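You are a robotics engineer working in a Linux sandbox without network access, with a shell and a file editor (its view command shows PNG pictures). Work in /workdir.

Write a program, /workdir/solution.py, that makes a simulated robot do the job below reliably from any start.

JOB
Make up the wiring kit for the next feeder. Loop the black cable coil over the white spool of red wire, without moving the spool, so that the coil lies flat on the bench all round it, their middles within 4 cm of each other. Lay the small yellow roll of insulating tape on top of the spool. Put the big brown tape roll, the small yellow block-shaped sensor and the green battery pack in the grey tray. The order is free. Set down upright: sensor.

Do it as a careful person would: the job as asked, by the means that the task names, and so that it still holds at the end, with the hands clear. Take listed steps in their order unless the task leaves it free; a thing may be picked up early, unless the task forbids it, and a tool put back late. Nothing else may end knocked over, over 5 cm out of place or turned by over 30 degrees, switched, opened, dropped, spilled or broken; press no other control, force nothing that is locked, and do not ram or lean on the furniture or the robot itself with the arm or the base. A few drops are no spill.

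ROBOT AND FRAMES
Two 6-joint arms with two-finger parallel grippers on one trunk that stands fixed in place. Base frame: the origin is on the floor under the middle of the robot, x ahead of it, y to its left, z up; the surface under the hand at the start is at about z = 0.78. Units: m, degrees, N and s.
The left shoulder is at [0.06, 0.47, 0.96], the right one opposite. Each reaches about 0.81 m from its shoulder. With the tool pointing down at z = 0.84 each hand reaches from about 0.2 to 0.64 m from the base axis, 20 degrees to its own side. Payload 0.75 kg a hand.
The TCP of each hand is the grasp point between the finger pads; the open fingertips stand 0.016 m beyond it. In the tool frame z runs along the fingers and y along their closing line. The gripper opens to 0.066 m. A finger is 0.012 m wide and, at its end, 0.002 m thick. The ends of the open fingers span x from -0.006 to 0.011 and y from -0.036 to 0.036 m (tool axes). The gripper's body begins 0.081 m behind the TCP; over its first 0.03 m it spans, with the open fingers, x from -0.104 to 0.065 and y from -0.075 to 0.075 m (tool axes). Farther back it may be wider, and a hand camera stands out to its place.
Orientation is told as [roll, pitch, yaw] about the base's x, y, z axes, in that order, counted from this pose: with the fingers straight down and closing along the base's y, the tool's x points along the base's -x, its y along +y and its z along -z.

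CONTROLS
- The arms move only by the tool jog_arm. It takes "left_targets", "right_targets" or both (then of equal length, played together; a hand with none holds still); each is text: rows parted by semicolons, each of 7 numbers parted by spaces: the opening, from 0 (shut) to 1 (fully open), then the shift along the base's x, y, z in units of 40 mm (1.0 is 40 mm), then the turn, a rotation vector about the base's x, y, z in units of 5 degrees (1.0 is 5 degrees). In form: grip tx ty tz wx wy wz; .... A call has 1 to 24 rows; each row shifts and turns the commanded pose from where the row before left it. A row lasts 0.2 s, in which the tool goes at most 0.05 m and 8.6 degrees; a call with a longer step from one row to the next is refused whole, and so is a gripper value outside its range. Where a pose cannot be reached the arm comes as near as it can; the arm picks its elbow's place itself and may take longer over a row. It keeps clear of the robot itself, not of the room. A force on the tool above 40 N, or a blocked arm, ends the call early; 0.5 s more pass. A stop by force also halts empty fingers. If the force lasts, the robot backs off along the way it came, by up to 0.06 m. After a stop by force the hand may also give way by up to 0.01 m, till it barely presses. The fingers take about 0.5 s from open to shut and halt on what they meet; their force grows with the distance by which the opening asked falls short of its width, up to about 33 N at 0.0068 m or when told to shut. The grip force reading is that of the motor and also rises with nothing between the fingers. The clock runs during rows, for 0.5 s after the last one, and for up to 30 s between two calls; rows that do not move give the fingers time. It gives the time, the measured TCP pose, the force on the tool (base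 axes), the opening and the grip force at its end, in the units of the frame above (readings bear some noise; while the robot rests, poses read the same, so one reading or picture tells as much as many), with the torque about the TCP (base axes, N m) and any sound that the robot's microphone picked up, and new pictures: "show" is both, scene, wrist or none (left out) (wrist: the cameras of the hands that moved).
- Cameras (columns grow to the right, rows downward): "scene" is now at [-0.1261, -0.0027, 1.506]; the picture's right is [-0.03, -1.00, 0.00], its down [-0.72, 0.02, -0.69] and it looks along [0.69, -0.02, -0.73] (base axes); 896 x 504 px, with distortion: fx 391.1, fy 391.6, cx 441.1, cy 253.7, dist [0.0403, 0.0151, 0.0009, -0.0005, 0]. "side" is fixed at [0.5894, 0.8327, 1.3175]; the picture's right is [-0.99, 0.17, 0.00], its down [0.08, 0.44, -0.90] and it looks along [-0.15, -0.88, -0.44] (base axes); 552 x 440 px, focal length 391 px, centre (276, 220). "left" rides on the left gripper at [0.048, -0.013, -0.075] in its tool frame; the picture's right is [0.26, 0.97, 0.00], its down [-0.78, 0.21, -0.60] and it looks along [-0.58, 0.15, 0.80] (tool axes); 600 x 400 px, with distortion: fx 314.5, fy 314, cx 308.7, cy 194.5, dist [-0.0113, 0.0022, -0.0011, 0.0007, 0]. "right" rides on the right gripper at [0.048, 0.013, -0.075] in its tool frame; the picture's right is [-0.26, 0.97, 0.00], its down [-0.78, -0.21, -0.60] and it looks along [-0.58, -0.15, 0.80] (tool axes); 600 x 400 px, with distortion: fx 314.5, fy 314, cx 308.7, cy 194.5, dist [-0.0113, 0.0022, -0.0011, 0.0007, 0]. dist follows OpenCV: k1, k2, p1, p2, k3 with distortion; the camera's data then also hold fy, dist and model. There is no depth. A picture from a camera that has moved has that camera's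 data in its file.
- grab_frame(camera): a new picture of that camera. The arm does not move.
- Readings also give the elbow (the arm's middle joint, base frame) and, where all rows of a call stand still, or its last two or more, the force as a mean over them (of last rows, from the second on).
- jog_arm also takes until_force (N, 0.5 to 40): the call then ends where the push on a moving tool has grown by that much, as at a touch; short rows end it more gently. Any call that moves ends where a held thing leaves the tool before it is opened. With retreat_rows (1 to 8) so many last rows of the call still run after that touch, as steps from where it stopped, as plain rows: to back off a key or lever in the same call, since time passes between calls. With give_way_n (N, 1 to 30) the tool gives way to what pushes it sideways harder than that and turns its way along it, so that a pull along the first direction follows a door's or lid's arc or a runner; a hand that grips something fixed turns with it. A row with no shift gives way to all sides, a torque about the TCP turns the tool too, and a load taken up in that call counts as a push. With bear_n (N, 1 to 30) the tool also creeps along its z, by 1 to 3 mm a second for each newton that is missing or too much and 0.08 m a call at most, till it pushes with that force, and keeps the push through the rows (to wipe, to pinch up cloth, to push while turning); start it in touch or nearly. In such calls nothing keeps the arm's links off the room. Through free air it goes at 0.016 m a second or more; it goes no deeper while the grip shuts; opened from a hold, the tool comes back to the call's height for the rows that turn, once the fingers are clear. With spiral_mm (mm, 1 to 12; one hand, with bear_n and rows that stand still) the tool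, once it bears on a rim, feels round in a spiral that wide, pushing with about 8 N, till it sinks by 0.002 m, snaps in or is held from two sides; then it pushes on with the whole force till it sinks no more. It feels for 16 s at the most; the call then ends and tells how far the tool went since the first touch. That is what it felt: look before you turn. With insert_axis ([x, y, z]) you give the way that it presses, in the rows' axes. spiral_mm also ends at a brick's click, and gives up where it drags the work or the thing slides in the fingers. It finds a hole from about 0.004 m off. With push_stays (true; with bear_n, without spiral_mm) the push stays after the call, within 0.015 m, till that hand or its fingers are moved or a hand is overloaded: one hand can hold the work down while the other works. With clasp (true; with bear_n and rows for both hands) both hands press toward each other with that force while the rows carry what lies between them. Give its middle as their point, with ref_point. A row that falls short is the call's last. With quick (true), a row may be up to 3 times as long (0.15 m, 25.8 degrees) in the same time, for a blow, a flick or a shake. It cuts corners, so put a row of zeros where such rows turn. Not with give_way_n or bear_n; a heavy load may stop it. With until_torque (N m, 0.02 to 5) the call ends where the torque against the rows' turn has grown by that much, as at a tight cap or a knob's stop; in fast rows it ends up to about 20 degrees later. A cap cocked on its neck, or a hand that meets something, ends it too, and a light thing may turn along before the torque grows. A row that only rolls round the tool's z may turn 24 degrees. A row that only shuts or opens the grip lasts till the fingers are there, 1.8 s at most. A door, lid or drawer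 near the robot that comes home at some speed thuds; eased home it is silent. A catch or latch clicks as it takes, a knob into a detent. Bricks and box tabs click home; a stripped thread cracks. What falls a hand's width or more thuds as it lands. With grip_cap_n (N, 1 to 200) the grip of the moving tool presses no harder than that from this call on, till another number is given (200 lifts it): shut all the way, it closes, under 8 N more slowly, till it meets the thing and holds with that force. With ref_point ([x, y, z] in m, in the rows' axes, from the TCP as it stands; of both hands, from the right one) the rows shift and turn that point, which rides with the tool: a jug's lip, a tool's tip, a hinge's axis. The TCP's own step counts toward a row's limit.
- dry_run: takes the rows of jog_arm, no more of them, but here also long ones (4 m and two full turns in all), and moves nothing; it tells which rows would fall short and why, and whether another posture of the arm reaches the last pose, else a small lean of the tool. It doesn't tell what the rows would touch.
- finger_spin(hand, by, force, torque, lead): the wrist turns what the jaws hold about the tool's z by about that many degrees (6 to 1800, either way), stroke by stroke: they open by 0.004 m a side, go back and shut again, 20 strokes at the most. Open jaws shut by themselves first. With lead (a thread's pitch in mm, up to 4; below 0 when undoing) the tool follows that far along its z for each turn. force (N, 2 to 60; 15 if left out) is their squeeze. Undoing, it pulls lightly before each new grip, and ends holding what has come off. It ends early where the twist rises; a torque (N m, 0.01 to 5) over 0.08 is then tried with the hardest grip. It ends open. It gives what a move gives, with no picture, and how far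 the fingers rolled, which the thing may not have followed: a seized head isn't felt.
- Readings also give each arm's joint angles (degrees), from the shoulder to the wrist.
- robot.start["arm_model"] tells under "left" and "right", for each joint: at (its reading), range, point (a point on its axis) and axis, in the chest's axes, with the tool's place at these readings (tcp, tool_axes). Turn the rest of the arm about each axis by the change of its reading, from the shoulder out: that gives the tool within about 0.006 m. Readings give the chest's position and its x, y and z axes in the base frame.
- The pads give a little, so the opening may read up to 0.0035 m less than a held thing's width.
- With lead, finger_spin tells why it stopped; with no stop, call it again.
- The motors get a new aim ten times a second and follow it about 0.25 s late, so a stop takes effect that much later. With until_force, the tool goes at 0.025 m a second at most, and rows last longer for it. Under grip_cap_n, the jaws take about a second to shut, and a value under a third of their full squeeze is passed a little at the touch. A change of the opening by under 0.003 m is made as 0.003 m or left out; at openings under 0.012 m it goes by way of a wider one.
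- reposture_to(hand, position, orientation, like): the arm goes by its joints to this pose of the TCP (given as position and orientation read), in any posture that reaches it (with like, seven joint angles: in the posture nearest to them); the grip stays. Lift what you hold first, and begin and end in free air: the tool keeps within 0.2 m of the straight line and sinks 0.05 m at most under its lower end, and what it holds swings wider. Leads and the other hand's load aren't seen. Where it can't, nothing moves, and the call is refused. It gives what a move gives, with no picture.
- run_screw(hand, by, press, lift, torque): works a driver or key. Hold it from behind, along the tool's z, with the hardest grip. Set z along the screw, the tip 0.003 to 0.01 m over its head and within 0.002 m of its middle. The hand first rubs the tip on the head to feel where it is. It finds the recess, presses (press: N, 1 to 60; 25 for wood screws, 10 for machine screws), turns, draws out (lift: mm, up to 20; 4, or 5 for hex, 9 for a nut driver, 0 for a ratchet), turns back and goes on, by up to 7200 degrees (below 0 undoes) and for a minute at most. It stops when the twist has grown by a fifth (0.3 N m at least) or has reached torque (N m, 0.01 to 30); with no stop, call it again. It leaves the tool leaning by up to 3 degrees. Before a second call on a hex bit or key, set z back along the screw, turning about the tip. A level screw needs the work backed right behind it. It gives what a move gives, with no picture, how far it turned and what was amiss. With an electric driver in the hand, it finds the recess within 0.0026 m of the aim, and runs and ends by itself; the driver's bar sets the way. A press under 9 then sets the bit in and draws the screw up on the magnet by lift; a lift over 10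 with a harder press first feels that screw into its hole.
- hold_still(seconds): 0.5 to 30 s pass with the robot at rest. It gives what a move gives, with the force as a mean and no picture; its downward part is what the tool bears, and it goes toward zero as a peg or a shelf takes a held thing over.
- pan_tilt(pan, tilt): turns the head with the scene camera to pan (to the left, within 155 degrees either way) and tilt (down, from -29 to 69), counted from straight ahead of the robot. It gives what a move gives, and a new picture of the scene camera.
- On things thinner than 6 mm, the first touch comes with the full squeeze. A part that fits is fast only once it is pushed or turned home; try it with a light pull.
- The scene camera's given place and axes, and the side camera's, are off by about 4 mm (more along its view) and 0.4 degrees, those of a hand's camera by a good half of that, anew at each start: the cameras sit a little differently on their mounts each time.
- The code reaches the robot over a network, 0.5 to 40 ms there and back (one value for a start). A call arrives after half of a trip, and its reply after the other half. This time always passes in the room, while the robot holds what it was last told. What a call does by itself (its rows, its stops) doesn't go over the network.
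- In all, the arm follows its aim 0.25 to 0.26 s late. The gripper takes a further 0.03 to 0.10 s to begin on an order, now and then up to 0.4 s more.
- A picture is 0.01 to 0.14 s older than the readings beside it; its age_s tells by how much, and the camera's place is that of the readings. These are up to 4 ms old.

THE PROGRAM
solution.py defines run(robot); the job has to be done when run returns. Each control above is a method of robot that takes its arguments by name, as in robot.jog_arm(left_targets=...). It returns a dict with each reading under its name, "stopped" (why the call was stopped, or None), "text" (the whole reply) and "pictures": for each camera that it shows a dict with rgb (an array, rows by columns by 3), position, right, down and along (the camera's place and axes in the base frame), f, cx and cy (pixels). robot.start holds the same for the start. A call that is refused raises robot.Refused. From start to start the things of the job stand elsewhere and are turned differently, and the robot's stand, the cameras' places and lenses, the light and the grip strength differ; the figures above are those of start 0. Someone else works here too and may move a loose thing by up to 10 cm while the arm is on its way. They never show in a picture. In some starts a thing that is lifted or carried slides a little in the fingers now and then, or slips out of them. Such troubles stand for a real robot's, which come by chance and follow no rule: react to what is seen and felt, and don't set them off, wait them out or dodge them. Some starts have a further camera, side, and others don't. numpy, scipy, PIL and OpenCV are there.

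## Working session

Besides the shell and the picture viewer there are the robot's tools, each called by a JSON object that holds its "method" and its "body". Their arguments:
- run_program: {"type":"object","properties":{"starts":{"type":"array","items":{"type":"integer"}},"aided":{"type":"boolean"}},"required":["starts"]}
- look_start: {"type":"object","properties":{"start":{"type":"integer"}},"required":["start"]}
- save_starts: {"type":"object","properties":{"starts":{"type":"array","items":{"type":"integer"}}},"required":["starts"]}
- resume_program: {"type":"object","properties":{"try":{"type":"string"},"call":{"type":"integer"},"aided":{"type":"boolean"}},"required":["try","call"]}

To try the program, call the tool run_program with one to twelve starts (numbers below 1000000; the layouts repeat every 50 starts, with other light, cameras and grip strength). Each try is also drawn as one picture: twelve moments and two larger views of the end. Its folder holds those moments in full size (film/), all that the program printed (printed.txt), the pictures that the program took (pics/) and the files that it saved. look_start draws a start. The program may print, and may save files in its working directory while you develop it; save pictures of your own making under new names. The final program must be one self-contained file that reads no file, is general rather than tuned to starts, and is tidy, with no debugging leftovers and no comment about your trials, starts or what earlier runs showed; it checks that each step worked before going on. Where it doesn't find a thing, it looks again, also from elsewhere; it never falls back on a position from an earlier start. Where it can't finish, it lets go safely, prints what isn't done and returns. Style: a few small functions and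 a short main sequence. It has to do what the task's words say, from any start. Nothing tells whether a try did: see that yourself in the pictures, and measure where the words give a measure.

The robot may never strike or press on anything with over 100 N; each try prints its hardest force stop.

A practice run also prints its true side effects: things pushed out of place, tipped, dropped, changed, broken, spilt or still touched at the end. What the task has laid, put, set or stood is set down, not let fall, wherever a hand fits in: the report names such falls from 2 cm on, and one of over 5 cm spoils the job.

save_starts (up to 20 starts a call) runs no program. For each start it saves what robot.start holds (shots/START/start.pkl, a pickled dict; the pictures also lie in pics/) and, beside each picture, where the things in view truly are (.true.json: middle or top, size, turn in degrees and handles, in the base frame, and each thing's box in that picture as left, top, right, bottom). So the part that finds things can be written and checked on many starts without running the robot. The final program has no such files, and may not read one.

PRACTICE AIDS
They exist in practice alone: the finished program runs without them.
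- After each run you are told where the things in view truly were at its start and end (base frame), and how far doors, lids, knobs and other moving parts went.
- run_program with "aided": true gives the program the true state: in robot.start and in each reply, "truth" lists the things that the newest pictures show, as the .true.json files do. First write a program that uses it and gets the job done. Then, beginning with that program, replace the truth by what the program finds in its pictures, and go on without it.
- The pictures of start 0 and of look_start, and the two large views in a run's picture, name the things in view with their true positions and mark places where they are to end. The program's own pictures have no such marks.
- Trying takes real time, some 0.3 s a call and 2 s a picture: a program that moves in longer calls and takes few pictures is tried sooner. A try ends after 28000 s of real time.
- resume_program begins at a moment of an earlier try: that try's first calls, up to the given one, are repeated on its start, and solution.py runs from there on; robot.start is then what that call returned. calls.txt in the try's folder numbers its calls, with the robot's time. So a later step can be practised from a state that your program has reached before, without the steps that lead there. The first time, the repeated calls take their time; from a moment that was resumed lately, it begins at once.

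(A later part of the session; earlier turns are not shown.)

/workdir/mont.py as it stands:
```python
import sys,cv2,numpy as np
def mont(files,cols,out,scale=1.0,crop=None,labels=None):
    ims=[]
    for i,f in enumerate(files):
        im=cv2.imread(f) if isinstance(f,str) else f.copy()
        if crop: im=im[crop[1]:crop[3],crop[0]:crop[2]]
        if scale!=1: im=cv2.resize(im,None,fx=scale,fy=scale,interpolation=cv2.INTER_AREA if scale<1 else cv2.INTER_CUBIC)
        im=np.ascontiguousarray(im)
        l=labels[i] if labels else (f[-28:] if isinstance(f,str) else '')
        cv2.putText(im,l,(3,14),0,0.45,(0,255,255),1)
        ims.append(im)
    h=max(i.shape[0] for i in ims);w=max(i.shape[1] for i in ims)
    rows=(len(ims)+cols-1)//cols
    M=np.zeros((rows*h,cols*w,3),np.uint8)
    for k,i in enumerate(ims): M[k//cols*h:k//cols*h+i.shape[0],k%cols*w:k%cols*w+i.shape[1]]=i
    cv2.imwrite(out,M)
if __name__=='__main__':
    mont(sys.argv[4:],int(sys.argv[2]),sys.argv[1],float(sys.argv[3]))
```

View /workdir/v/a.png

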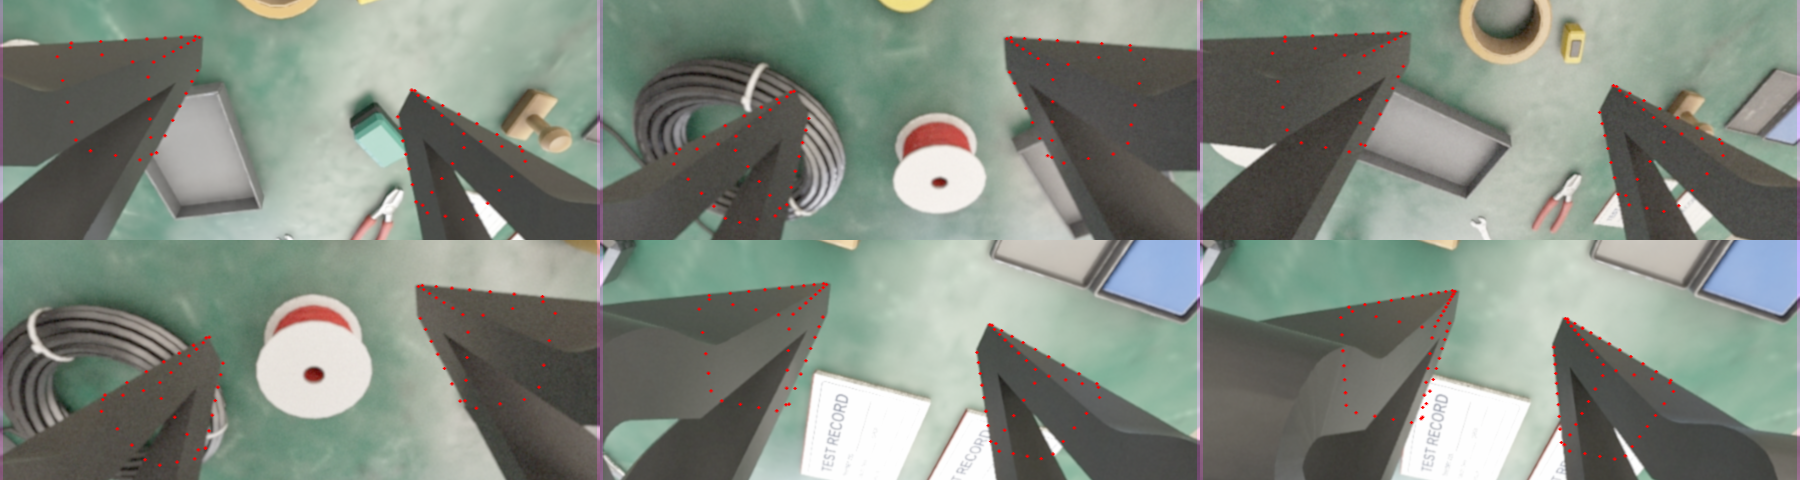

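```bash
cd /workdir; ls -la . src runs v; cat src/a_geometry.py; cat src/b_shapes.py
```

```text
.:
total 76
drwxr-xr-x  8 agent agent 4096 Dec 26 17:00 .
drwxr-xr-x 22 root  root  4096 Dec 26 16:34 ..
-rw-r--r--  1 agent agent  843 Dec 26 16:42 crops.py
-rw-r--r--  1 agent agent 1098 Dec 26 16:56 dev.py
-rw-r--r--  1 agent agent  912 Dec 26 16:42 mont.py
drwxr-xr-x  2 agent agent 4096 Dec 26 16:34 pics
drwxr-xr-x  6 agent agent 4096 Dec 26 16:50 runs
drwxr-xr-x 42 agent agent 4096 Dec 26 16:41 shots
-rw-r--r--  1 agent agent 4595 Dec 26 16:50 solution.py
drwxr-xr-x  2 agent agent 4096 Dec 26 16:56 src
drwxr-xr-x  3 agent agent 4096 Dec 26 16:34 start0
-rw-r--r--  1 agent agent  952 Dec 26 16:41 summ.py
-rw-r--r--  1 agent agent  946 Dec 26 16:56 t1.py
-rw-r--r--  1 agent agent 3550 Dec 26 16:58 t2.py
-rw-r--r--  1 agent agent 2331 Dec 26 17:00 t3.py
-rw-r--r--  1 agent agent  982 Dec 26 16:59 t4.py
-rw-r--r--  1 agent agent  490 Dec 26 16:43 truth.py
drwxr-xr-x  2 agent agent 4096 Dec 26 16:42 v

runs:
total 24
drwxr-xr-x 6 agent agent 4096 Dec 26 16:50 .
drwxr-xr-x 8 agent agent 4096 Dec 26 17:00 ..
drwxr-xr-x 4 agent agent 4096 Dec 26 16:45 003_start0
drwxr-xr-x 4 agent agent 4096 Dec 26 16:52 005_start1
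drwxr-xr-x 4 agent agent 4096 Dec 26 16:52 005_start22
drwxr-xr-x 4 agent agent 4096 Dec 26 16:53 005_start6

src:
total 40
drwxr-xr-x 2 agent agent  4096 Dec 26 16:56 .
drwxr-xr-x 8 agent agent  4096 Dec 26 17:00 ..
-rw-r--r-- 1 agent agent  2720 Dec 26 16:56 a_geometry.py
-rw-r--r-- 1 agent agent  5544 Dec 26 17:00 b_shapes.py
-rw-r--r-- 1 agent agent 10712 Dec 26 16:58 c_vision.py
-rw-r--r-- 1 agent agent  3195 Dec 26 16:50 exp2.py
-rw-r--r-- 1 agent agent  1400 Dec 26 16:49 kin0.py

v:
total 4916
drwxr-xr-x 2 agent agent    4096 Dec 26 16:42 .
drwxr-xr-x 8 agent agent    4096 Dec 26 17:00 ..
-rw-r--r-- 1 agent agent  998795 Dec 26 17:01 a.png
-rw-r--r-- 1 agent agent 2155474 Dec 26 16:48 b.png
-rw-r--r-- 1 agent agent 1231009 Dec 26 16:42 c.png
-rw-r--r-- 1 agent agent  633151 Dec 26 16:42 s.png
"""Makes up the wiring kit: roll, sensor and battery into the tray, tape onto the spool, coil round it.

Things are found by fitting their known shapes to the pictures: first in the head camera, then in
the hand's camera, which guides the fingers. A pose is a 4 x 4 matrix in the base frame; a thing's
pose has its origin in the middle of its foot. Lengths are in metres, angles in degrees.
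"""
import itertools

import cv2
import numpy as np
from scipy.spatial.transform import Rotation

BENCH = 0.78
UP = np.array([0.0, 0.0, 1.0])


class Setback(Exception):
    """A step did not work out; it can be tried again from a fresh look."""


# ---------------------------------------------------------------- poses

def rigid(position=(0, 0, 0), rotation=np.eye(3)):
    """Pose(s) from position(s) and rotation matrix(es)."""
    position, rotation = np.asarray(position, float), np.asarray(rotation, float)
    pose = np.zeros(np.broadcast_shapes(position.shape[:-1], rotation.shape[:-2]) + (4, 4))
    pose[..., :3, :3], pose[..., :3, 3], pose[..., 3, 3] = rotation, position, 1
    return pose


def turn(axes, *angles):
    """Rotation matrix(es) for turns about the given moving axes, such as 'ZY'."""
    angles = np.stack(np.broadcast_arrays(*angles), -1).astype(float)
    flat = Rotation.from_euler(axes, angles.reshape(-1, len(axes)), degrees=True).as_matrix()
    return flat.reshape(angles.shape[:-1] + (3, 3))


def standing(x, y, z, yaw=0.0):
    return rigid(np.stack(np.broadcast_arrays(x, y, z), -1), turn("Z", yaw))


def inverse(pose):
    return np.linalg.inv(pose)


def apply(pose, points):
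    return points @ np.swapaxes(pose[..., :3, :3], -1, -2) + pose[..., None, :3, 3]


def shifted(pose, offset):
    return rigid(pose[..., :3, 3] + offset, pose[..., :3, :3])


def step_between(start, end):
    """Shift and rotation vector (radians) that lead from one pose to another."""
    return np.r_[end[:3, 3] - start[:3, 3], Rotation.from_matrix(end[:3, :3] @ start[:3, :3].T).as_rotvec()]


def stepped(pose, step):
    return rigid(pose[:3, 3] + step[:3], Rotation.from_rotvec(step[3:]).as_matrix() @ pose[:3, :3])


def bearing(vector):
    return np.degrees(np.arctan2(vector[..., 1], vector[..., 0]))


def yaw_of(pose):
    return bearing(pose[..., :3, 0])


def tilt_of(pose):
    return np.degrees(np.arccos(np.clip(pose[..., 2, 2], -1, 1)))


def apart(first, second):
    """Distance between two poses as seen from above."""
    return np.linalg.norm(first[..., :2, 3] - second[..., :2, 3], axis=-1)


def wrapped(angle, period=360):
    return (angle + period / 2) % period - period / 2


def unit(vectors):
    return vectors / (np.linalg.norm(vectors, axis=-1, keepdims=True) + 1e-12)


# ---------------------------------------------------------------- shapes

YELLOW, BROWN, TEAL, RED, WHITE, GREY, BLACK, ANY = range(8)
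NOTHING = -1


class Shape:
    """A solid built of parts; a part is a list of (outline, colour of the band up to the next one)."""

    def __init__(self, *parts):
        quads, colours, edges = [], [], []
        for part in parts:
            loops = [loop for loop, _ in part]
            first, count, bands = len(quads), len(loops[0]), len(loops) - 1
            for band, side in itertools.product(range(bands), range(count)):
                low, high, after = loops[band], loops[band + 1], (side + 1) % count
                quads.append([low[side], low[after], high[after], high[side]])
                colours.append(part[band][1])
                face = first + band * count + side
                edges.append((low[side], low[after], face, first + (band - 1) % bands * count + side))
                edges.append((high[side], low[side], face, first + band * count + (side - 1) % count))
        quads = np.array(quads)
        self.corners = np.unique(quads.reshape(-1, 3).round(5), axis=0)
        self.colours = np.array(colours)
        self.normals = unit(np.cross(quads[:, 2] - quads[:, 0], quads[:, 3] - quads[:, 1]).round(12))
        self.levels = np.sum(self.normals * quads[:, 0], -1)
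        self.fences = unit(np.cross(self.normals[:, None], np.roll(quads, -1, 1) - quads))
        self.fence_levels = np.sum(self.fences * quads, -1)
        self.sample_edges(edges, np.ptp(self.corners, axis=0).max() / 16)

    def sample_edges(self, edges, spacing):
        points, tangents, lengths, faces = [], [], [], []
        for start, end, *pair in edges:
            length = np.linalg.norm(end - start)
            flush = self.normals[pair[0]] @ self.normals[pair[1]] > 0.9999 and np.ptp(self.colours[pair]) == 0
            if length > 1e-5 and not flush and self.normals[pair].any(1).all():
                count = int(np.ceil(length / spacing))
                points += [start + (end - start) * (k + 0.5) / count for k in range(count)]
                tangents += [(end - start) / length] * count
                lengths += [length / count] * count
                faces += [pair] * count
        self.points, self.tangents, self.lengths, self.faces = map(np.array, (points, tangents, lengths, faces))

    def hits(self, eye, points):
        """For the rays from eye through points: where they enter each face (1 at the point), else inf."""
        facing = self.normals @ eye > self.levels + 1e-9
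        rays, fences = points - eye, self.fences[facing]
        with np.errstate(divide="ignore", invalid="ignore"):
            way = (self.levels[facing] - self.normals[facing] @ eye) / (rays @ self.normals[facing].T)
            gain = (rays @ fences.reshape(-1, 3).T).reshape(len(rays), -1, 4)
            inside = np.all(fences @ eye - self.fence_levels[facing] + way[..., None] * gain > -1e-7, -1)
        return np.where(inside & (way > 0), way, np.inf), self.colours[facing]


def circle(radius, z, count=32):
    angles = np.arange(count) * 2 * np.pi / count
    return np.c_[radius * np.cos(angles), radius * np.sin(angles), np.full(count, z)]


def oblong(x, y, z):
    return np.array([[x, -y, z], [x, y, z], [-x, y, z], [-x, -y, z]], float)


def octagon(x, y, z, cut):
    return np.c_[[x, x, x - cut, cut - x, -x, -x, cut - x, x - cut], [cut - y, y - cut, y, y, y - cut, cut - y, -y, -y], [z] * 8]


def turned(*profile):
    """A round part from (radius, z, colour) points that go out, up and in again."""
    return [(circle(radius, z), colour) for radius, z, colour in profile + profile[:1]]


def block(x, y, bottom, top, bevel, colour):
    """A bevelled box with half-sides x and y."""
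    sizes = [(0, 0, bottom, 0), (x - bevel, y - bevel, bottom, 0), (x, y, bottom + bevel, bevel),
             (x, y, top - bevel, bevel), (x - bevel, y - bevel, top, 0), (0, 0, top, 0)]
    return [(octagon(*size), colour) for size in sizes]


def stacked(colour, *sizes):
    """A part with sharp corners, from (half-side x, half-side y, z) going out, up and in again."""
    return [(oblong(*size), colour) for size in sizes]


COIL_MIDDLE, COIL_TUBE = 0.091, 0.0235
SHAPES = {
    "sensor": Shape(block(0.0198, 0.01, 0, 0.0328, 0.002, YELLOW),
                    stacked(ANY, (0, 0, 0.0328), (0.01, 0.006, 0.0328), (0.01, 0.006, 0.034), (0, 0, 0.034))),
    "battery": Shape(block(0.035, 0.0225, 0, 0.021, 0.005, BLACK), block(0.0338, 0.0215, 0.019, 0.048, 0.005, TEAL)),
    "roll": Shape(turned((0.0375, 0, BROWN), (0.0485, 0, BROWN), (0.0503, 0.002, BROWN), (0.0503, 0.046, BROWN),
                         (0.0485, 0.048, BROWN), (0.0375, 0.048, BROWN))),
    "tape": Shape(turned((0.0168, 0, ANY), (0.02, 0, YELLOW), (0.0309, 0, YELLOW), (0.0309, 0.0188, YELLOW),
                         (0.02, 0.0188, ANY), (0.0168, 0.0188, ANY))),
    "spool": Shape(turned((0.009, 0, WHITE), (0.0498, 0, WHITE), (0.0498, 0.003, WHITE), (0.0445, 0.003, RED),
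                          (0.0445, 0.061, WHITE), (0.0498, 0.061, WHITE), (0.0498, 0.064, WHITE), (0.009, 0.064, ANY))),
    "coil": Shape(turned(*[(COIL_MIDDLE + COIL_TUBE * np.sin(a), 0.025 - COIL_TUBE * np.cos(a), BLACK)
                           for a in np.arange(16) * np.pi / 8])),
    "tray": Shape(stacked(GREY, (0, 0, 0), (0.1, 0.07, 0), (0.1, 0.07, 0.03), (0.097, 0.067, 0.03),
                          (0.097, 0.067, 0.004), (0, 0, 0.004))),
}
SYMMETRY = {"sensor": 180, "battery": 180, "tray": 180}
```

```bash
cd /workdir; cat src/c_vision.py; cat src/kin0.py; cat dev.py truth.py
```

```text
# ---------------------------------------------------------------- seeing

def ramp(value, low, high):
    """0 at low, 1 at high."""
    return np.clip((value - low) / (high - low), 0, 1)


def colour_maps(image):
    """How well each pixel goes with each of the colours, from 0 to 1."""
    hue, saturation, value = cv2.split(cv2.cvtColor(image, cv2.COLOR_RGB2HSV))
    red, green, blue = cv2.split(image)
    greenness = (2 * green - red - blue) / (2 * green + red + blue + 0.08)
    vivid = ramp(saturation, 0.2, 0.4) * ramp(value, 0.06, 0.14)
    neutral = ramp(greenness, 0.075, 0.025) * ramp(saturation * value, 0.24, 0.14)
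    return np.stack([
        vivid * ramp(hue, 34, 43) * ramp(hue, 80, 66),
        vivid * ramp(hue, 12, 20) * ramp(hue, 52, 43),
        ramp(greenness, 0.02, 0.06) * ramp(hue, 125, 148) * ramp(hue, 205, 185),
        vivid * ramp(np.abs(wrapped(hue)), 22, 12),
        ramp(saturation, 0.36, 0.2) * ramp(value, 0.3, 0.55) * ramp(greenness, 0.07, 0.03),
        neutral * ramp(value, 0.9, 0.7),
        neutral * ramp(value, 0.75, 0.35),
        np.ones_like(hue)]).astype(np.float32)


class View:
    """One picture with its lens distortion taken out, and what of the robot is in the way in it."""

    def __init__(self, picture, camera=None, robot_parts=()):
        axes = np.column_stack([picture[key] for key in ("right", "down", "along")])
        self.camera = rigid(picture["position"], Rotation.from_matrix(axes).as_matrix()) if camera is None else camera
        self.eye = self.camera[:3, 3]
        self.focal = np.array([picture["f"], picture.get("fy", picture["f"])])
        self.centre = np.array([picture["cx"], picture["cy"]])
        lens = np.array([[self.focal[0], 0, self.centre[0]], [0, self.focal[1], self.centre[1]], [0, 0, 1]])
        rgb = np.asarray(picture["rgb"], np.float32) / 255
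        rgb = cv2.undistort(rgb, lens, np.asarray(picture.get("dist", np.zeros(5)), float))
        self.image = cv2.GaussianBlur(rgb, (0, 0), 0.7)
        self.colours = colour_maps(self.image)
        self.clear = np.zeros(rgb.shape[:2], np.uint8)
        self.clear[3:-3, 3:-3] = 1
        for corners in robot_parts:
            hull = cv2.convexHull(self.project(corners).astype(np.int32))
            cv2.fillConvexPoly(self.clear, hull, 0)

    def project(self, points):
        local = (points - self.eye) @ self.camera[:3, :3]
        return self.centre + self.focal * local[..., :2] / np.maximum(local[..., 2:], 0.005)

    def nearest(self, pixels):
        height, width = self.clear.shape
        return np.clip(pixels[..., 1] + 0.5, 0, height - 1).astype(int), np.clip(pixels[..., 0] + 0.5, 0, width - 1).astype(int)

    def pixels_per_metre(self, pose):
        return self.focal[0] / max((pose[:3, 3] - self.eye) @ self.camera[:3, 2], 0.05)


class Outline:
    """The edge points of a shape that a view should show, with the colours on their two sides."""

    def __init__(self, view, shape, pose, others=()):
        eye = apply(inverse(pose), view.eye[None])[0]
        facing = (shape.normals @ eye > shape.levels)[shape.faces]
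        normals, colours = shape.normals[shape.faces], shape.colours[shape.faces]
        border = facing[:, 0] != facing[:, 1]
        crease = facing.all(1) & ((np.sum(normals[:, 0] * normals[:, 1], -1) < 0.8) | (colours[:, 0] != colours[:, 1]))
        chosen = np.flatnonzero(border | crease)
        side = np.where(facing[chosen, 0] & ~(crease[chosen] & (colours[chosen, 0] == ANY)), 0, 1)
        inward = np.cross(normals[chosen, side], shape.tangents[chosen]) * (1 - 2 * side)[:, None]
        points = apply(pose, shape.points[chosen])
        pixels = view.project(points)
        along = view.project(points + shape.tangents[chosen] @ pose[:3, :3].T * 1e-4) - pixels
        across = unit(along)[:, ::-1] * [1, -1]
        across *= np.sign(np.sum(across * (pixels - view.project(points + inward @ pose[:3, :3].T * 1e-4)), -1))[:, None]
        weight = np.linalg.norm(along, axis=-1) * 1e4 * shape.lengths[chosen]
        beyond = points + (across @ view.camera[:3, :2].T) * 0.0004
        seen, behind = self.look_past(view, beyond, [(shape, pose), *others])
        outer = np.where(crease[chosen], colours[chosen, 1 - side], behind)
        inner = colours[chosen, side]
        seen &= (inner != ANY) | (outer != ANY)
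        self.points, self.pixels, self.across = points[seen], pixels[seen], across[seen]
        self.inner, self.outer, self.weight = inner[seen], outer[seen], weight[seen]
        self.weight *= np.where((self.inner == self.outer) | (self.inner == ANY), 0.35, 1)
        self.whole = self.weight.sum() + 1e-9

    @staticmethod
    def look_past(view, points, things):
        """Which points are in sight, and the colour of what lies behind each."""
        first, colour = np.full(len(points), np.inf), np.full(len(points), NOTHING)
        for shape, pose in things:
            local = inverse(pose)
            way, colours = shape.hits(apply(local, view.eye[None])[0], apply(local, points))
            if way.size:
                closer = way.min(1) < first
                first, colour = np.where(closer, way.min(1), first), np.where(closer, colours[way.argmin(1)], colour)
        return (first - 1) * np.linalg.norm(points - view.eye, axis=-1) > -0.0025, colour

    def agreement(self, view, pixels, reach):
        """For candidate places (points x n x 2) of the edges: do the colours on both sides fit, and is the view free?"""
        inside = view.nearest(pixels - self.across[:, None] * reach)
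        outside = view.nearest(pixels + self.across[:, None] * reach)
        inner, outer = self.inner[:, None], self.outer[:, None]
        telling = np.where((inner == TEAL) | (inner == ANY), 0, 0.8)
        beyond = np.where(outer == NOTHING, 1 - telling * view.colours[(inner, *outside)], view.colours[(outer, *outside)])
        change = np.linalg.norm(view.image[inside] - view.image[outside], axis=-1) / \
            (0.15 + (view.image[inside] + view.image[outside]).mean(-1))
        free = view.clear[inside] * view.clear[outside]
        return view.colours[(inner, *inside)] * beyond, change, free


def nearest_edges(view, outline, span):
    """How far along its normal each outline point finds its edge in the picture, and how surely."""
    offsets = np.arange(-span - 1, span + 1.1, 0.5)
    pixels = outline.pixels[:, None] + outline.across[:, None] * offsets[:, None]
    sideways = outline.across[:, None, ::-1] * [1, -1]
    profile = sum(cv2.remap(view.image, (pixels + k * sideways).astype(np.float32), None, cv2.INTER_LINEAR)
                  for k in (-1.5, 0, 1.5)) / 3
    slope = np.linalg.norm(np.gradient(profile, 0.5, axis=1), axis=-1) / (0.15 + 2 * profile.mean(-1))
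    peak = np.zeros_like(slope, bool)
    peak[:, 1:-1] = (slope[:, 1:-1] >= slope[:, :-2]) & (slope[:, 1:-1] > slope[:, 2:])
    fits, _, free = outline.agreement(view, pixels, 2.0)
    strength = peak * fits * free * slope**2 / (slope**2 + 0.03**2)
    best = np.argmax(strength * np.exp(-0.5 * (offsets / span)**2), 1).clip(1, len(offsets) - 2)
    rows = np.arange(len(best))
    before, at, after = (slope[rows, best + k] for k in (-1, 0, 1))
    fine = np.clip(0.25 * (before - after) / np.minimum(before - 2 * at + after, -1e-9), -0.25, 0.25)
    return offsets[best] + fine, strength[rows, best], free[:, len(offsets) // 2]


def pixel_slopes(view, outline, origin):
    """How the edge points move along their normals with a shift and a turn about origin."""
    local = (outline.points - view.eye) @ view.camera[:3, :3]
    scaled = outline.across * view.focal / local[:, 2:]
    slope = np.c_[scaled, -np.sum(scaled * local[:, :2], -1) / local[:, 2]] @ view.camera[:3, :3].T
    return np.c_[slope, np.cross(outline.points - origin, slope)]


class Sighting:
    """A fitted pose; match is the share of its visible edges that were found, shown the share in sight."""

    def __init__(self, pose, match=0.0, shown=0.0, information=None):
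        self.pose, self.match, self.shown, self.information = pose, match, shown, information


def spread(level, height, tilt, yaw):
    """Information matrix of a pose that is known within these standard deviations."""
    return np.diag(1 / np.r_[level, level, height, np.radians([tilt, tilt, yaw])]**2)


def fit(view, shape, pose, information, others=(), spans=(5, 4, 3, 2, 2), prior=None):
    """Draws the shape's outline onto the edges in the picture, held toward the prior pose."""
    prior = pose if prior is None else prior
    for span in spans:
        outline = Outline(view, shape, pose, others)
        if len(outline.points) < 6:
            return Sighting(pose)
        offset, strength, free = nearest_edges(view, outline, span)
        slopes = pixel_slopes(view, outline, pose[:3, 3])
        weight = strength * outline.weight * min(0.12, 30 / ((outline.weight * free).sum() + 1e-9))
        step, pull = np.zeros(6), information @ step_between(pose, prior)
        for scale in (0.7 * span, 0.5 * span, 0.4 * span):
            robust = weight / (1 + ((offset - slopes @ step) / scale)**2)**2
            learnt = slopes.T @ (slopes * robust[:, None])
            step = np.linalg.solve(learnt + information, slopes.T @ (offset * robust) + pull)
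        pose = stepped(pose, step)
    found = strength / (1 + ((offset - slopes @ step) / 1.5)**4)
    visible = (outline.weight * free).sum()
    return Sighting(pose, (found * outline.weight).sum() / (visible + 1e-9), visible / outline.whole, learnt)


def search(view, shape, pose, radius, yaws, others=(), count=3):
    """The poses within radius of the given one, and turned by one of the yaws, that suit the picture best."""
    scale = view.pixels_per_metre(pose)
    pitch = max(1.5 / scale, radius / 16, 0.002)
    steps = np.arange(-int(radius / pitch), int(radius / pitch) + 1) * pitch
    shifts = np.array([(x, y, 0) for x in steps for y in steps])
    found = []
    for yaw in yaws:
        candidate = rigid(pose[:3, 3], turn("Z", yaw) @ pose[:3, :3])
        outline = Outline(view, shape, candidate, others)
        pixels = view.project(outline.points[:, None] + shifts)
        fits, change, free = outline.agreement(view, pixels, max(1.5, 0.9 * pitch * scale))
        score = outline.weight @ (fits * free * change / (change + 0.12)) / (outline.weight @ free + 0.25 * outline.whole)
        grid = score.reshape(len(steps), -1).astype(np.float32)
        peaks = np.flatnonzero(grid == cv2.dilate(grid, np.ones((5, 5))))
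        found += [(score[k], shifted(candidate, shifts[k])) for k in peaks[np.argsort(-score[peaks])[:count]]]
    return [pose for _, pose in sorted(found, key=lambda entry: -entry[0])[:count]]


import numpy as np, pickle, time
from scipy.spatial.transform import Rotation as Ro
DOWN=np.diag([-1.,1,-1])
SH={'left':np.array([.06,.47,.96]),'right':np.array([.06,-.47,.96])}
UP,FORE,HAND=.30594,.3,.1997
FL=np.array([[0,0,1.],[0,1,0],[-1,0,0]])
def pose(r,h): return np.array(r[h+'_position']),Ro.from_euler('xyz',r[h+'_orientation'],degrees=True).as_matrix()@DOWN
def tool(head,tilt,lean=0): return Ro.from_euler('ZYX',[head,-tilt,lean],degrees=True).as_matrix()@DOWN
def rq(r,h):
    q=np.array(r[h+'_joint angles']);s=-1 if h=='left' else 1
    return q[[0,1,3,4,5,6]]*[s,1,1,s,1,s]
def fk(h,q):
    e1,e2=np.radians([78.69-q[1],90-q[1]-q[2]]);f=np.radians(q[0])
    r=UP*np.cos(e1)+FORE*np.cos(e2)
    w=SH[h]+[r*np.cos(f),r*np.sin(f),UP*np.sin(e1)+FORE*np.sin(e2)]
    R=Ro.from_euler('ZY',[f,-e2]).as_matrix()@Ro.from_euler('XYX',q[3:],degrees=True).as_matrix()@FL
    return w+HAND*R[:,2],R
def ik(h,p,R):
    w=p-HAND*R[:,2]-SH[h]; r=np.hypot(w[0],w[1]); f=np.arctan2(w[1],w[0])
    c=(w@w-UP**2-FORE**2)/(2*UP*FORE); b=np.arccos(np.clip(c,-1,1))
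    e1=np.arctan2(w[2],r)+np.arctan2(FORE*np.sin(b),UP+FORE*np.cos(b))
    M=Ro.from_euler('ZY',[f,b-e1]).as_matrix().T@R@FL.T
    return np.r_[np.degrees(f),78.69-np.degrees(e1),np.degrees(b)+11.31,Ro.from_matrix(M).as_euler('XYX',degrees=True)]
def okq(q): return q[1]<66 and 28<q[2]<165 and 15<q[4]<118 and abs(q[3])<150 and abs(q[5])<165
import glob,pickle,json,time,cv2,numpy as np
exec(''.join(open(f).read() for f in sorted(glob.glob('/workdir/src/[a-y]_*.py'))))
from truth import *
from mont import mont
def tpose(a): return standing(a['centre'][0],a['centre'][1],a['foot_top_z'][0],a['yaw'])
def draw(view,items,size=300,others=(),crop=True,gamma=.8):
    """items: list of (shape,pose,colour)"""
    px=np.vstack([view.project(apply(p,s.corners)) for s,p,_ in items]).clip([0,0],view.clear.shape[::-1])
    c=(px.min(0)+px.max(0))/2; h=np.ptp(px,axis=0).max()*.6+4
    k=size/2/h; W=(size,size)
    if not crop: k=size/view.clear.shape[1]; W=(size,int(view.clear.shape[0]*k)); o=np.zeros(2)
    else: o=size/2-k*c
    M=np.array([[k,0,o[0]],[0,k,o[1]]])
    im=view.image[:,:,::-1].clip(0,1)**gamma; im=im.copy(); im[view.clear==0]+=np.float32([.15,0,.15])
    im=(cv2.warpAffine(im,M,W,flags=cv2.INTER_CUBIC).clip(0,1)*255).astype('uint8')
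    for s,p,col in items:
        ol=Outline(view,s,p,others)
        for q in ol.pixels: cv2.circle(im,tuple(((q*k+o)*8).clip(-1e5,1e5).astype(int)),8,col,-1,cv2.LINE_AA,3)
    return im
import json,glob,pickle,numpy as np
NAMES={'coil':'tied cable coil','spool':'wire spool','tape':'insulating tape','roll':'tape roll','sensor':'new photo sensor','battery':'driver battery','tray':'parts tray','stamp':'rubber stamp'}
def things(s):
    out={}
    for f in glob.glob(f'shots/{s}/pics/*.true.json'):
        for a in json.load(open(f))['things']:
            if 'centre' in a: out[a['name']]=a
    return out
def start(s): return pickle.load(open(f'shots/{s}/start.pkl','rb'))
```

```bash
cd /workdir; cat src/exp2.py; cat t1.py; cat t2.py; cat t3.py; cat mont.py
```

```text
def run(robot):
    import sys; sys.stdout=open('out.txt','w')
    log=[]; st={'r':robot.start}
    cmd={h:pose(robot.start,h) for h in ('left','right')}
    def rec(tag,h,r):
        if 'time' in r: st['r']=r
        log.append((tag,h,r,dict(cmd)))
    def move(h,p,R,g=1,show='none',tag='',hold=3,**kw):
        p=np.array(p,float); p0,R0=cmd[h]
        q0,q1=ik(h,p0,R0),ik(h,p,R)
        if not okq(q1): print('skip',tag,np.round(q1)); return
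        w=Ro.from_matrix(R@R0.T).as_rotvec(degrees=True); d=p-p0
        n=int(max(1,np.ceil(np.linalg.norm(d)/.03),np.ceil(np.linalg.norm(w)/5),np.ceil(abs(q1-q0).max()/6)))
        rows=[]
        pa,Ra=p0,R0
        for k in range(1,n+1):
            pb=p0+d*k/n; Rb=Ro.from_rotvec(w*k/n,degrees=True).as_matrix()@R0
            rows.append(' '.join(f'{v:.4f}' for v in [g,*((pb-pa)/.04),*(Ro.from_matrix(Rb@Ra.T).as_rotvec(degrees=True)/5)])); pa,Ra=pb,Rb
        rows+=[f'{g} 0 0 0 0 0 0']*hold
        if n>3:
            dr=robot.dry_run(**{h+'_targets':';'.join(rows[:min(n,24)])})
            if 'short' in dr['text']: print('DRY',tag,dr['text'][:200]); return
        while rows:
            r=robot.jog_arm(**{h+'_targets':';'.join(rows[:24])},show=show if len(rows)<=24 else 'none',**kw); rows=rows[24:]
        cmd[h]=(p,R); rec(tag,h,r)
        q,Q=pose(r,h)
        print(tag,h,'t',r['time'],'err',np.round((q-p)*1000,1),'dq',np.round(rq(r,h)-q1,1),'q',np.round(q1),'F',r[h+'_contact_force'],r['stopped'])
        return r
    move('right',[.3,-.55,1.08],tool(-10,0),tag='park')
    move('left',[.3,.55,1.08],tool(10,0),tag='park')
    r=robot.pan_tilt(pan=0,tilt=50); rec('scene',None,r)
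    T={t['name']:t for t in robot.start['truth']+r['truth'] if 'centre' in t}
    for t in r['truth']:
        if t['name']=='parts tray' and 'top' in t: T[t['name']]=dict(centre=t['top'],foot_top_z=[.78,.81])
    for h,names in (('left',['new photo sensor','driver battery','tape roll','parts tray']),('right',['insulating tape','wire spool','tied cable coil'])):
        for n in names:
            c=np.array(T[n]['centre']); c[2]=T[n]['foot_top_z'][1]
            az=np.degrees(np.arctan2(*(c-SH[h])[1::-1]))
            views=[(az,0),(az+25,25)] if n!='parts tray' else [(az,35),(az,20)]
            if n=='wire spool': views=[(az,15),(az,30)]
            for hd,tl in views:
                R=tool(hd,tl); cc=c.copy()
                if n=='tied cable coil':
                    R=tool(az+(90 if tl else -90),0,15 if not tl else -15); cc=c-.092*np.array([np.cos(np.radians(az)),np.sin(np.radians(az)),0])
                for d in (.14,.08,.035):
                    move(h,cc-R[:,2]*d+R[:,0]*.01,R,show='wrist',tag=n)
                move(h,cc-R[:,2]*.14,R,tag='up')
        if h=='left':
            c=np.array([.52,.12,.90]);R=tool(-37,30)
            move(h,c+[0,0,.05],R,tag='fr')
            for dz in (0,-.003,-.006,-.003,0,.003,.006,.012,.02,.03,.04,.03,.02,.01,0): move(h,c+[0,0,dz],R,tag='frz')
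            for dy in (.003,.006,.012,.02,.012,.006,0,-.006,-.012,0): move(h,c+[dy*.6,dy*.8,0],R,tag='fry')
            move('left',[.3,.55,1.08],tool(10,0),tag='park')
    sys.stdout.flush()
    pickle.dump(log,open('log.pkl','wb'))
from dev import *
ims=[];lab=[]
for run,idx in (('005_start6',[(5,'sensor'),(9,'sensor'),(13,'battery'),(17,'battery'),(21,'roll'),(25,'roll'),(63,'tape'),(70,'spool'),(76,'spool'),(82,'coil'),(27,'tray'),(32,'tray')]),):
    log=pickle.load(open(f'runs/{run}/log.pkl','rb')); T=things(int(run.split('start')[1]))
    for i,n in idx:
        v=View(list(log[i][2]['pictures'].values())[0]); p=tpose(T[NAMES[n]]); t=time.time()
        c=search(v,SHAPES[n],p,.04,[-8,0,8] if n in SYMMETRY else [0]); t1=time.time()
        fs=[fit(v,SHAPES[n],q,spread(.02,.01,4,10),spans=(10,8,6,4,3,2,2)) for q in c]
        f=max(fs,key=lambda f:f.match); d=step_between(p,f.pose)
        print(i,n,np.round(d[:3]*1000,1),np.round(np.degrees(d[3:]),1),[round(float(f.match),2) for f in fs],round(f.shown,2),round(t1-t,2),round(time.time()-t1,2))
        ims.append(draw(v,[(SHAPES[n],f.pose,(0,0,255))],400));lab.append(f'{i}')
mont(ims,4,'v/a.png',labels=lab)
from dev import *
import sys
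RN={v:k for k,v in NAMES.items()}
def mk(n,p):
    p={k:v/1000 for k,v in p.items()}; g=lambda k:p[k]
    if n=='sensor': return Shape(block(g('x'),.01,0,g('h'),g('b'),YELLOW),block(g('px'),g('py'),g('h'),g('h')+g('ph'),0,ANY))
    if n=='battery': return Shape(block(0.035,.0225,0,g('h0'),g('b0'),BLACK),block(g('x'),g('y'),g('z'),0.048,g('b'),TEAL))
    if n=='roll': return Shape(turned((g('ri'),0,BROWN),(g('r')-g('b'),0,BROWN),(g('r'),g('b'),BROWN),(g('r'),g('h')-g('b'),BROWN),(g('r')-g('b'),g('h'),BROWN),(g('ri'),g('h'),BROWN)))
    if n=='tape': return Shape(turned((g('ri'),0,ANY),(g('rc'),0,YELLOW),(g('r'),0,YELLOW),(g('r'),g('h'),YELLOW),(g('rc'),g('h'),ANY),(g('ri'),g('h'),ANY)))
    if n=='spool': return Shape(turned((g('ri'),0,WHITE),(g('r'),0,WHITE),(g('r'),g('t'),WHITE),(g('w'),g('t'),RED),(g('w'),.064-g('t'),WHITE),(g('r'),.064-g('t'),WHITE),(g('r'),.064,WHITE),(g('ri'),.064,ANY)))
    if n=='coil': return Shape(turned(*[(g('R')+g('a')*np.sin(a),g('z')-g('c')*np.cos(a),BLACK) for a in np.arange(16)*np.pi/8]))
    if n=='tray': return Shape([(oblong(*s),GREY) for s in [(0,0,0),(.1,.07,0),(.1,.07,.03),(.1-g('t'),.07-g('t'),.03),(.1-g('t'),.07-g('t'),g('f')),(0,0,g('f'))]])
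P=dict(sensor=dict(x=20,h=33,b=2,px=10,py=6,ph=1),battery=dict(h0=22,b0=5,x=33.75,y=21.5,z=20,b=5),roll=dict(ri=38,r=50,b=2,h=48),tape=dict(ri=16,rc=19,r=31,h=19),spool=dict(ri=9,r=49.5,t=3,w=44.5),coil=dict(R=91,a=23.5,c=23.5,z=25),tray=dict(t=3,f=4))
data={n:[] for n in P}
for run in ('005_start1','005_start6','005_start22'):
    log=pickle.load(open(f'runs/{run}/log.pkl','rb')); T=things(int(run.split('start')[1]))
    for i,(tag,h,r,c) in enumerate(log):
        if tag in RN and r['pictures']:
            n=RN[tag]; v=View(r['pictures'][h]); a=[t for t in r['truth'] if t['name']==tag and 'centre' in t]; p=tpose(a[0] if a else T[tag])
            fs=[fit(v,SHAPES[n],q,spread(.02,.01,4,10),spans=(10,8,6,4,3,2,2)) for q in search(v,SHAPES[n],p,.03,[0],count=2)]
            f=max(fs,key=lambda f:f.match)
            if f.match>.25 and f.shown>.3:
                tcp=np.array(r[h+'_position']); E=p@inverse(f.pose)
                if n not in SYMMETRY:
                    w=np.cross(f.pose[:3,2],UP); Rw=Rotation.from_rotvec(w).as_matrix(); E=rigid(p[:3,3]-Rw@f.pose[:3,3],Rw)
                e=apply(E,tcp[None])[0]-tcp; w=Rotation.from_matrix(E[:3,:3]).as_rotvec(degrees=True)
                az=bearing(tcp-[.06,.47 if h=='left' else -.47,0]); Z=turn('Z',-az)
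                data[n].append((v,f.pose,p))
                if len(sys.argv)<2 and i%2: print(run[4:],i,n,'true-read (out,side,up) mm',np.round(Z@e*1000).astype(int),'deg',np.round(Z@w,1),np.round(r[h+'_joint angles'][4:]).astype(int),round(f.match,2))
if len(sys.argv)>1:
  for n in ('sensor','battery','tape'):
    def score(p):
        s=mk(n,p); tot=0
        for v,q,tp in data[n]:
            f=fit(v,s,q,spread(.02,.004,4,10),spans=(2,2),prior=rigid([*q[:2,3],.781]))if n not in SYMMETRY else fit(v,s,q,spread(.02,.01,4,10),spans=(2,2))
            ol=Outline(v,s,f.pose); o,st,fr=nearest_edges(v,ol,3); tot+=(st*ol.weight*np.exp(-.5*(o/.8)**2)).sum()/(ol.weight*fr).sum()
        return tot/len(data[n])
    p=dict(P[n]); best=score(p); b0=best
    for st in (1,.5,.25):
        for rep in range(2):
            for k in p:
                for sg in (1,-1):
                    q=dict(p); q[k]+=sg*st; sc=score(q)
                    if sc>best+.001: best,p=sc,q; break
    print(n,len(data[n]),round(b0,3),round(best,3),p,flush=True)
from dev import *
from scipy.optimize import least_squares
DOWN=np.diag([-1.,1,-1])
def fingers(p,w):
    parts=[]
    for s in (-1,1):
        loops=[]
        for z,xa,xb,t in ((p['z1'],p['a1'],p['b1'],p['t1']),(p['z0'],p['a0'],p['b0'],p['t0'])):
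            loops.append(oblong((xb-xa)/2000,t/2000,z/1000)+[(xa+xb)/2000,s*(w/2+(p['g']+t/2)/1000),0])
        c=[np.tile(l.mean(0),(4,1)) for l in loops]
        parts.append([(l,BLACK) for l in (c[0],loops[0],loops[1],c[1])])
    return Shape(*parts)
p=dict(z1=-22,a1=-10.5,b1=16.5,t1=16,z0=16,a0=-2,b0=8.5,t0=1,g=0)
views=[]
for s in range(0,40,2):
    d=start(s)
    for h in ('left','right'):
        T=rigid(d[h+'_position'],turn('ZYX',*d[h+'_orientation'][::-1])@DOWN)
        views.append((View(d['pictures'][h]),T,d[h+'_gripper_width'],h))
log=pickle.load(open('runs/003_start0/log.pkl','rb'))
for tag,d,_ in log:
    if tag in('g1','g0.75','g0.5','g0.25'):
        h='left';T=rigid(d[h+'_position'],turn('ZYX',*d[h+'_orientation'][::-1])@DOWN); views.append((View(d['pictures'][h]),T,d[h+'_gripper_width'],'x'))
poses=[v[1] for v in views]
def score(p,upd=False):
    tot=0;cache={};res=[]
    for i,(v,T,w,h) in enumerate(views):
        k=round(w,4); s=cache.get(k) or cache.setdefault(k,fingers(p,w))
        f=fit(v,s,poses[i],spread(.002,.002,.3,.3),spans=(20,12,8,4,3) if upd else (4,3),prior=T)
        if upd: poses[i]=f.pose
        ol=Outline(v,s,f.pose); o,st,fr=nearest_edges(v,ol,5); m=(ol.outer==NOTHING)&(apply(inverse(f.pose),ol.points)[:,2]>-.021)
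        tot+=(st*ol.weight*m*np.exp(-.5*(o/1.2)**2)).sum()/(ol.weight*m).sum(); res.append((inverse(T)@f.pose)[:3,3]*1000)
    res=np.array(res[:40])
    if upd and STEP==.25: print('mean off',res[::2].mean(0).round(1),res[1::2].mean(0).round(1),'sd',res.std(0).round(1))
    return tot/len(views)-.01*np.sum(res.mean(0)**2)
STEP=0;score(p,True)
for STEP in (1,1,.5,.5,.25,.25):
    st=STEP
    score(p,True); best=score(p)
    for k in p:
        if k=='z1': continue
        for sg in (1,-1):
            q=dict(p); q[k]+=sg*st; sc=score(q)
            if sc>best+.001: best,p=sc,q; break
    print(round(best,3),p,flush=True)
STEP=0;score(p,True)
mont([draw(v,[(fingers(p,w),poses[i],(0,0,255))],600,crop=False,gamma=.5)[60:300] for i,(v,T,w,h) in enumerate(views) if i in (0,1,4,7,41,42)],3,'v/a.png')
import sys,cv2,numpy as np
def mont(files,cols,out,scale=1.0,crop=None,labels=None):
    ims=[]
    for i,f in enumerate(files):
        im=cv2.imread(f) if isinstance(f,str) else f.copy()
        if crop: im=im[crop[1]:crop[3],crop[0]:crop[2]]
        if scale!=1: im=cv2.resize(im,None,fx=scale,fy=scale,interpolation=cv2.INTER_AREA if scale<1 else cv2.INTER_CUBIC)
        im=np.ascontiguousarray(im)
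        l=labels[i] if labels else (f[-28:] if isinstance(f,str) else '')
        cv2.putText(im,l,(3,14),0,0.45,(0,255,255),1)
        ims.append(im)
    h=max(i.shape[0] for i in ims);w=max(i.shape[1] for i in ims)
    rows=(len(ims)+cols-1)//cols
    M=np.zeros((rows*h,cols*w,3),np.uint8)
    for k,i in enumerate(ims): M[k//cols*h:k//cols*h+i.shape[0],k%cols*w:k%cols*w+i.shape[1]]=i
    cv2.imwrite(out,M)
if __name__=='__main__':
    mont(sys.argv[4:],int(sys.argv[2]),sys.argv[1],float(sys.argv[3]))
```

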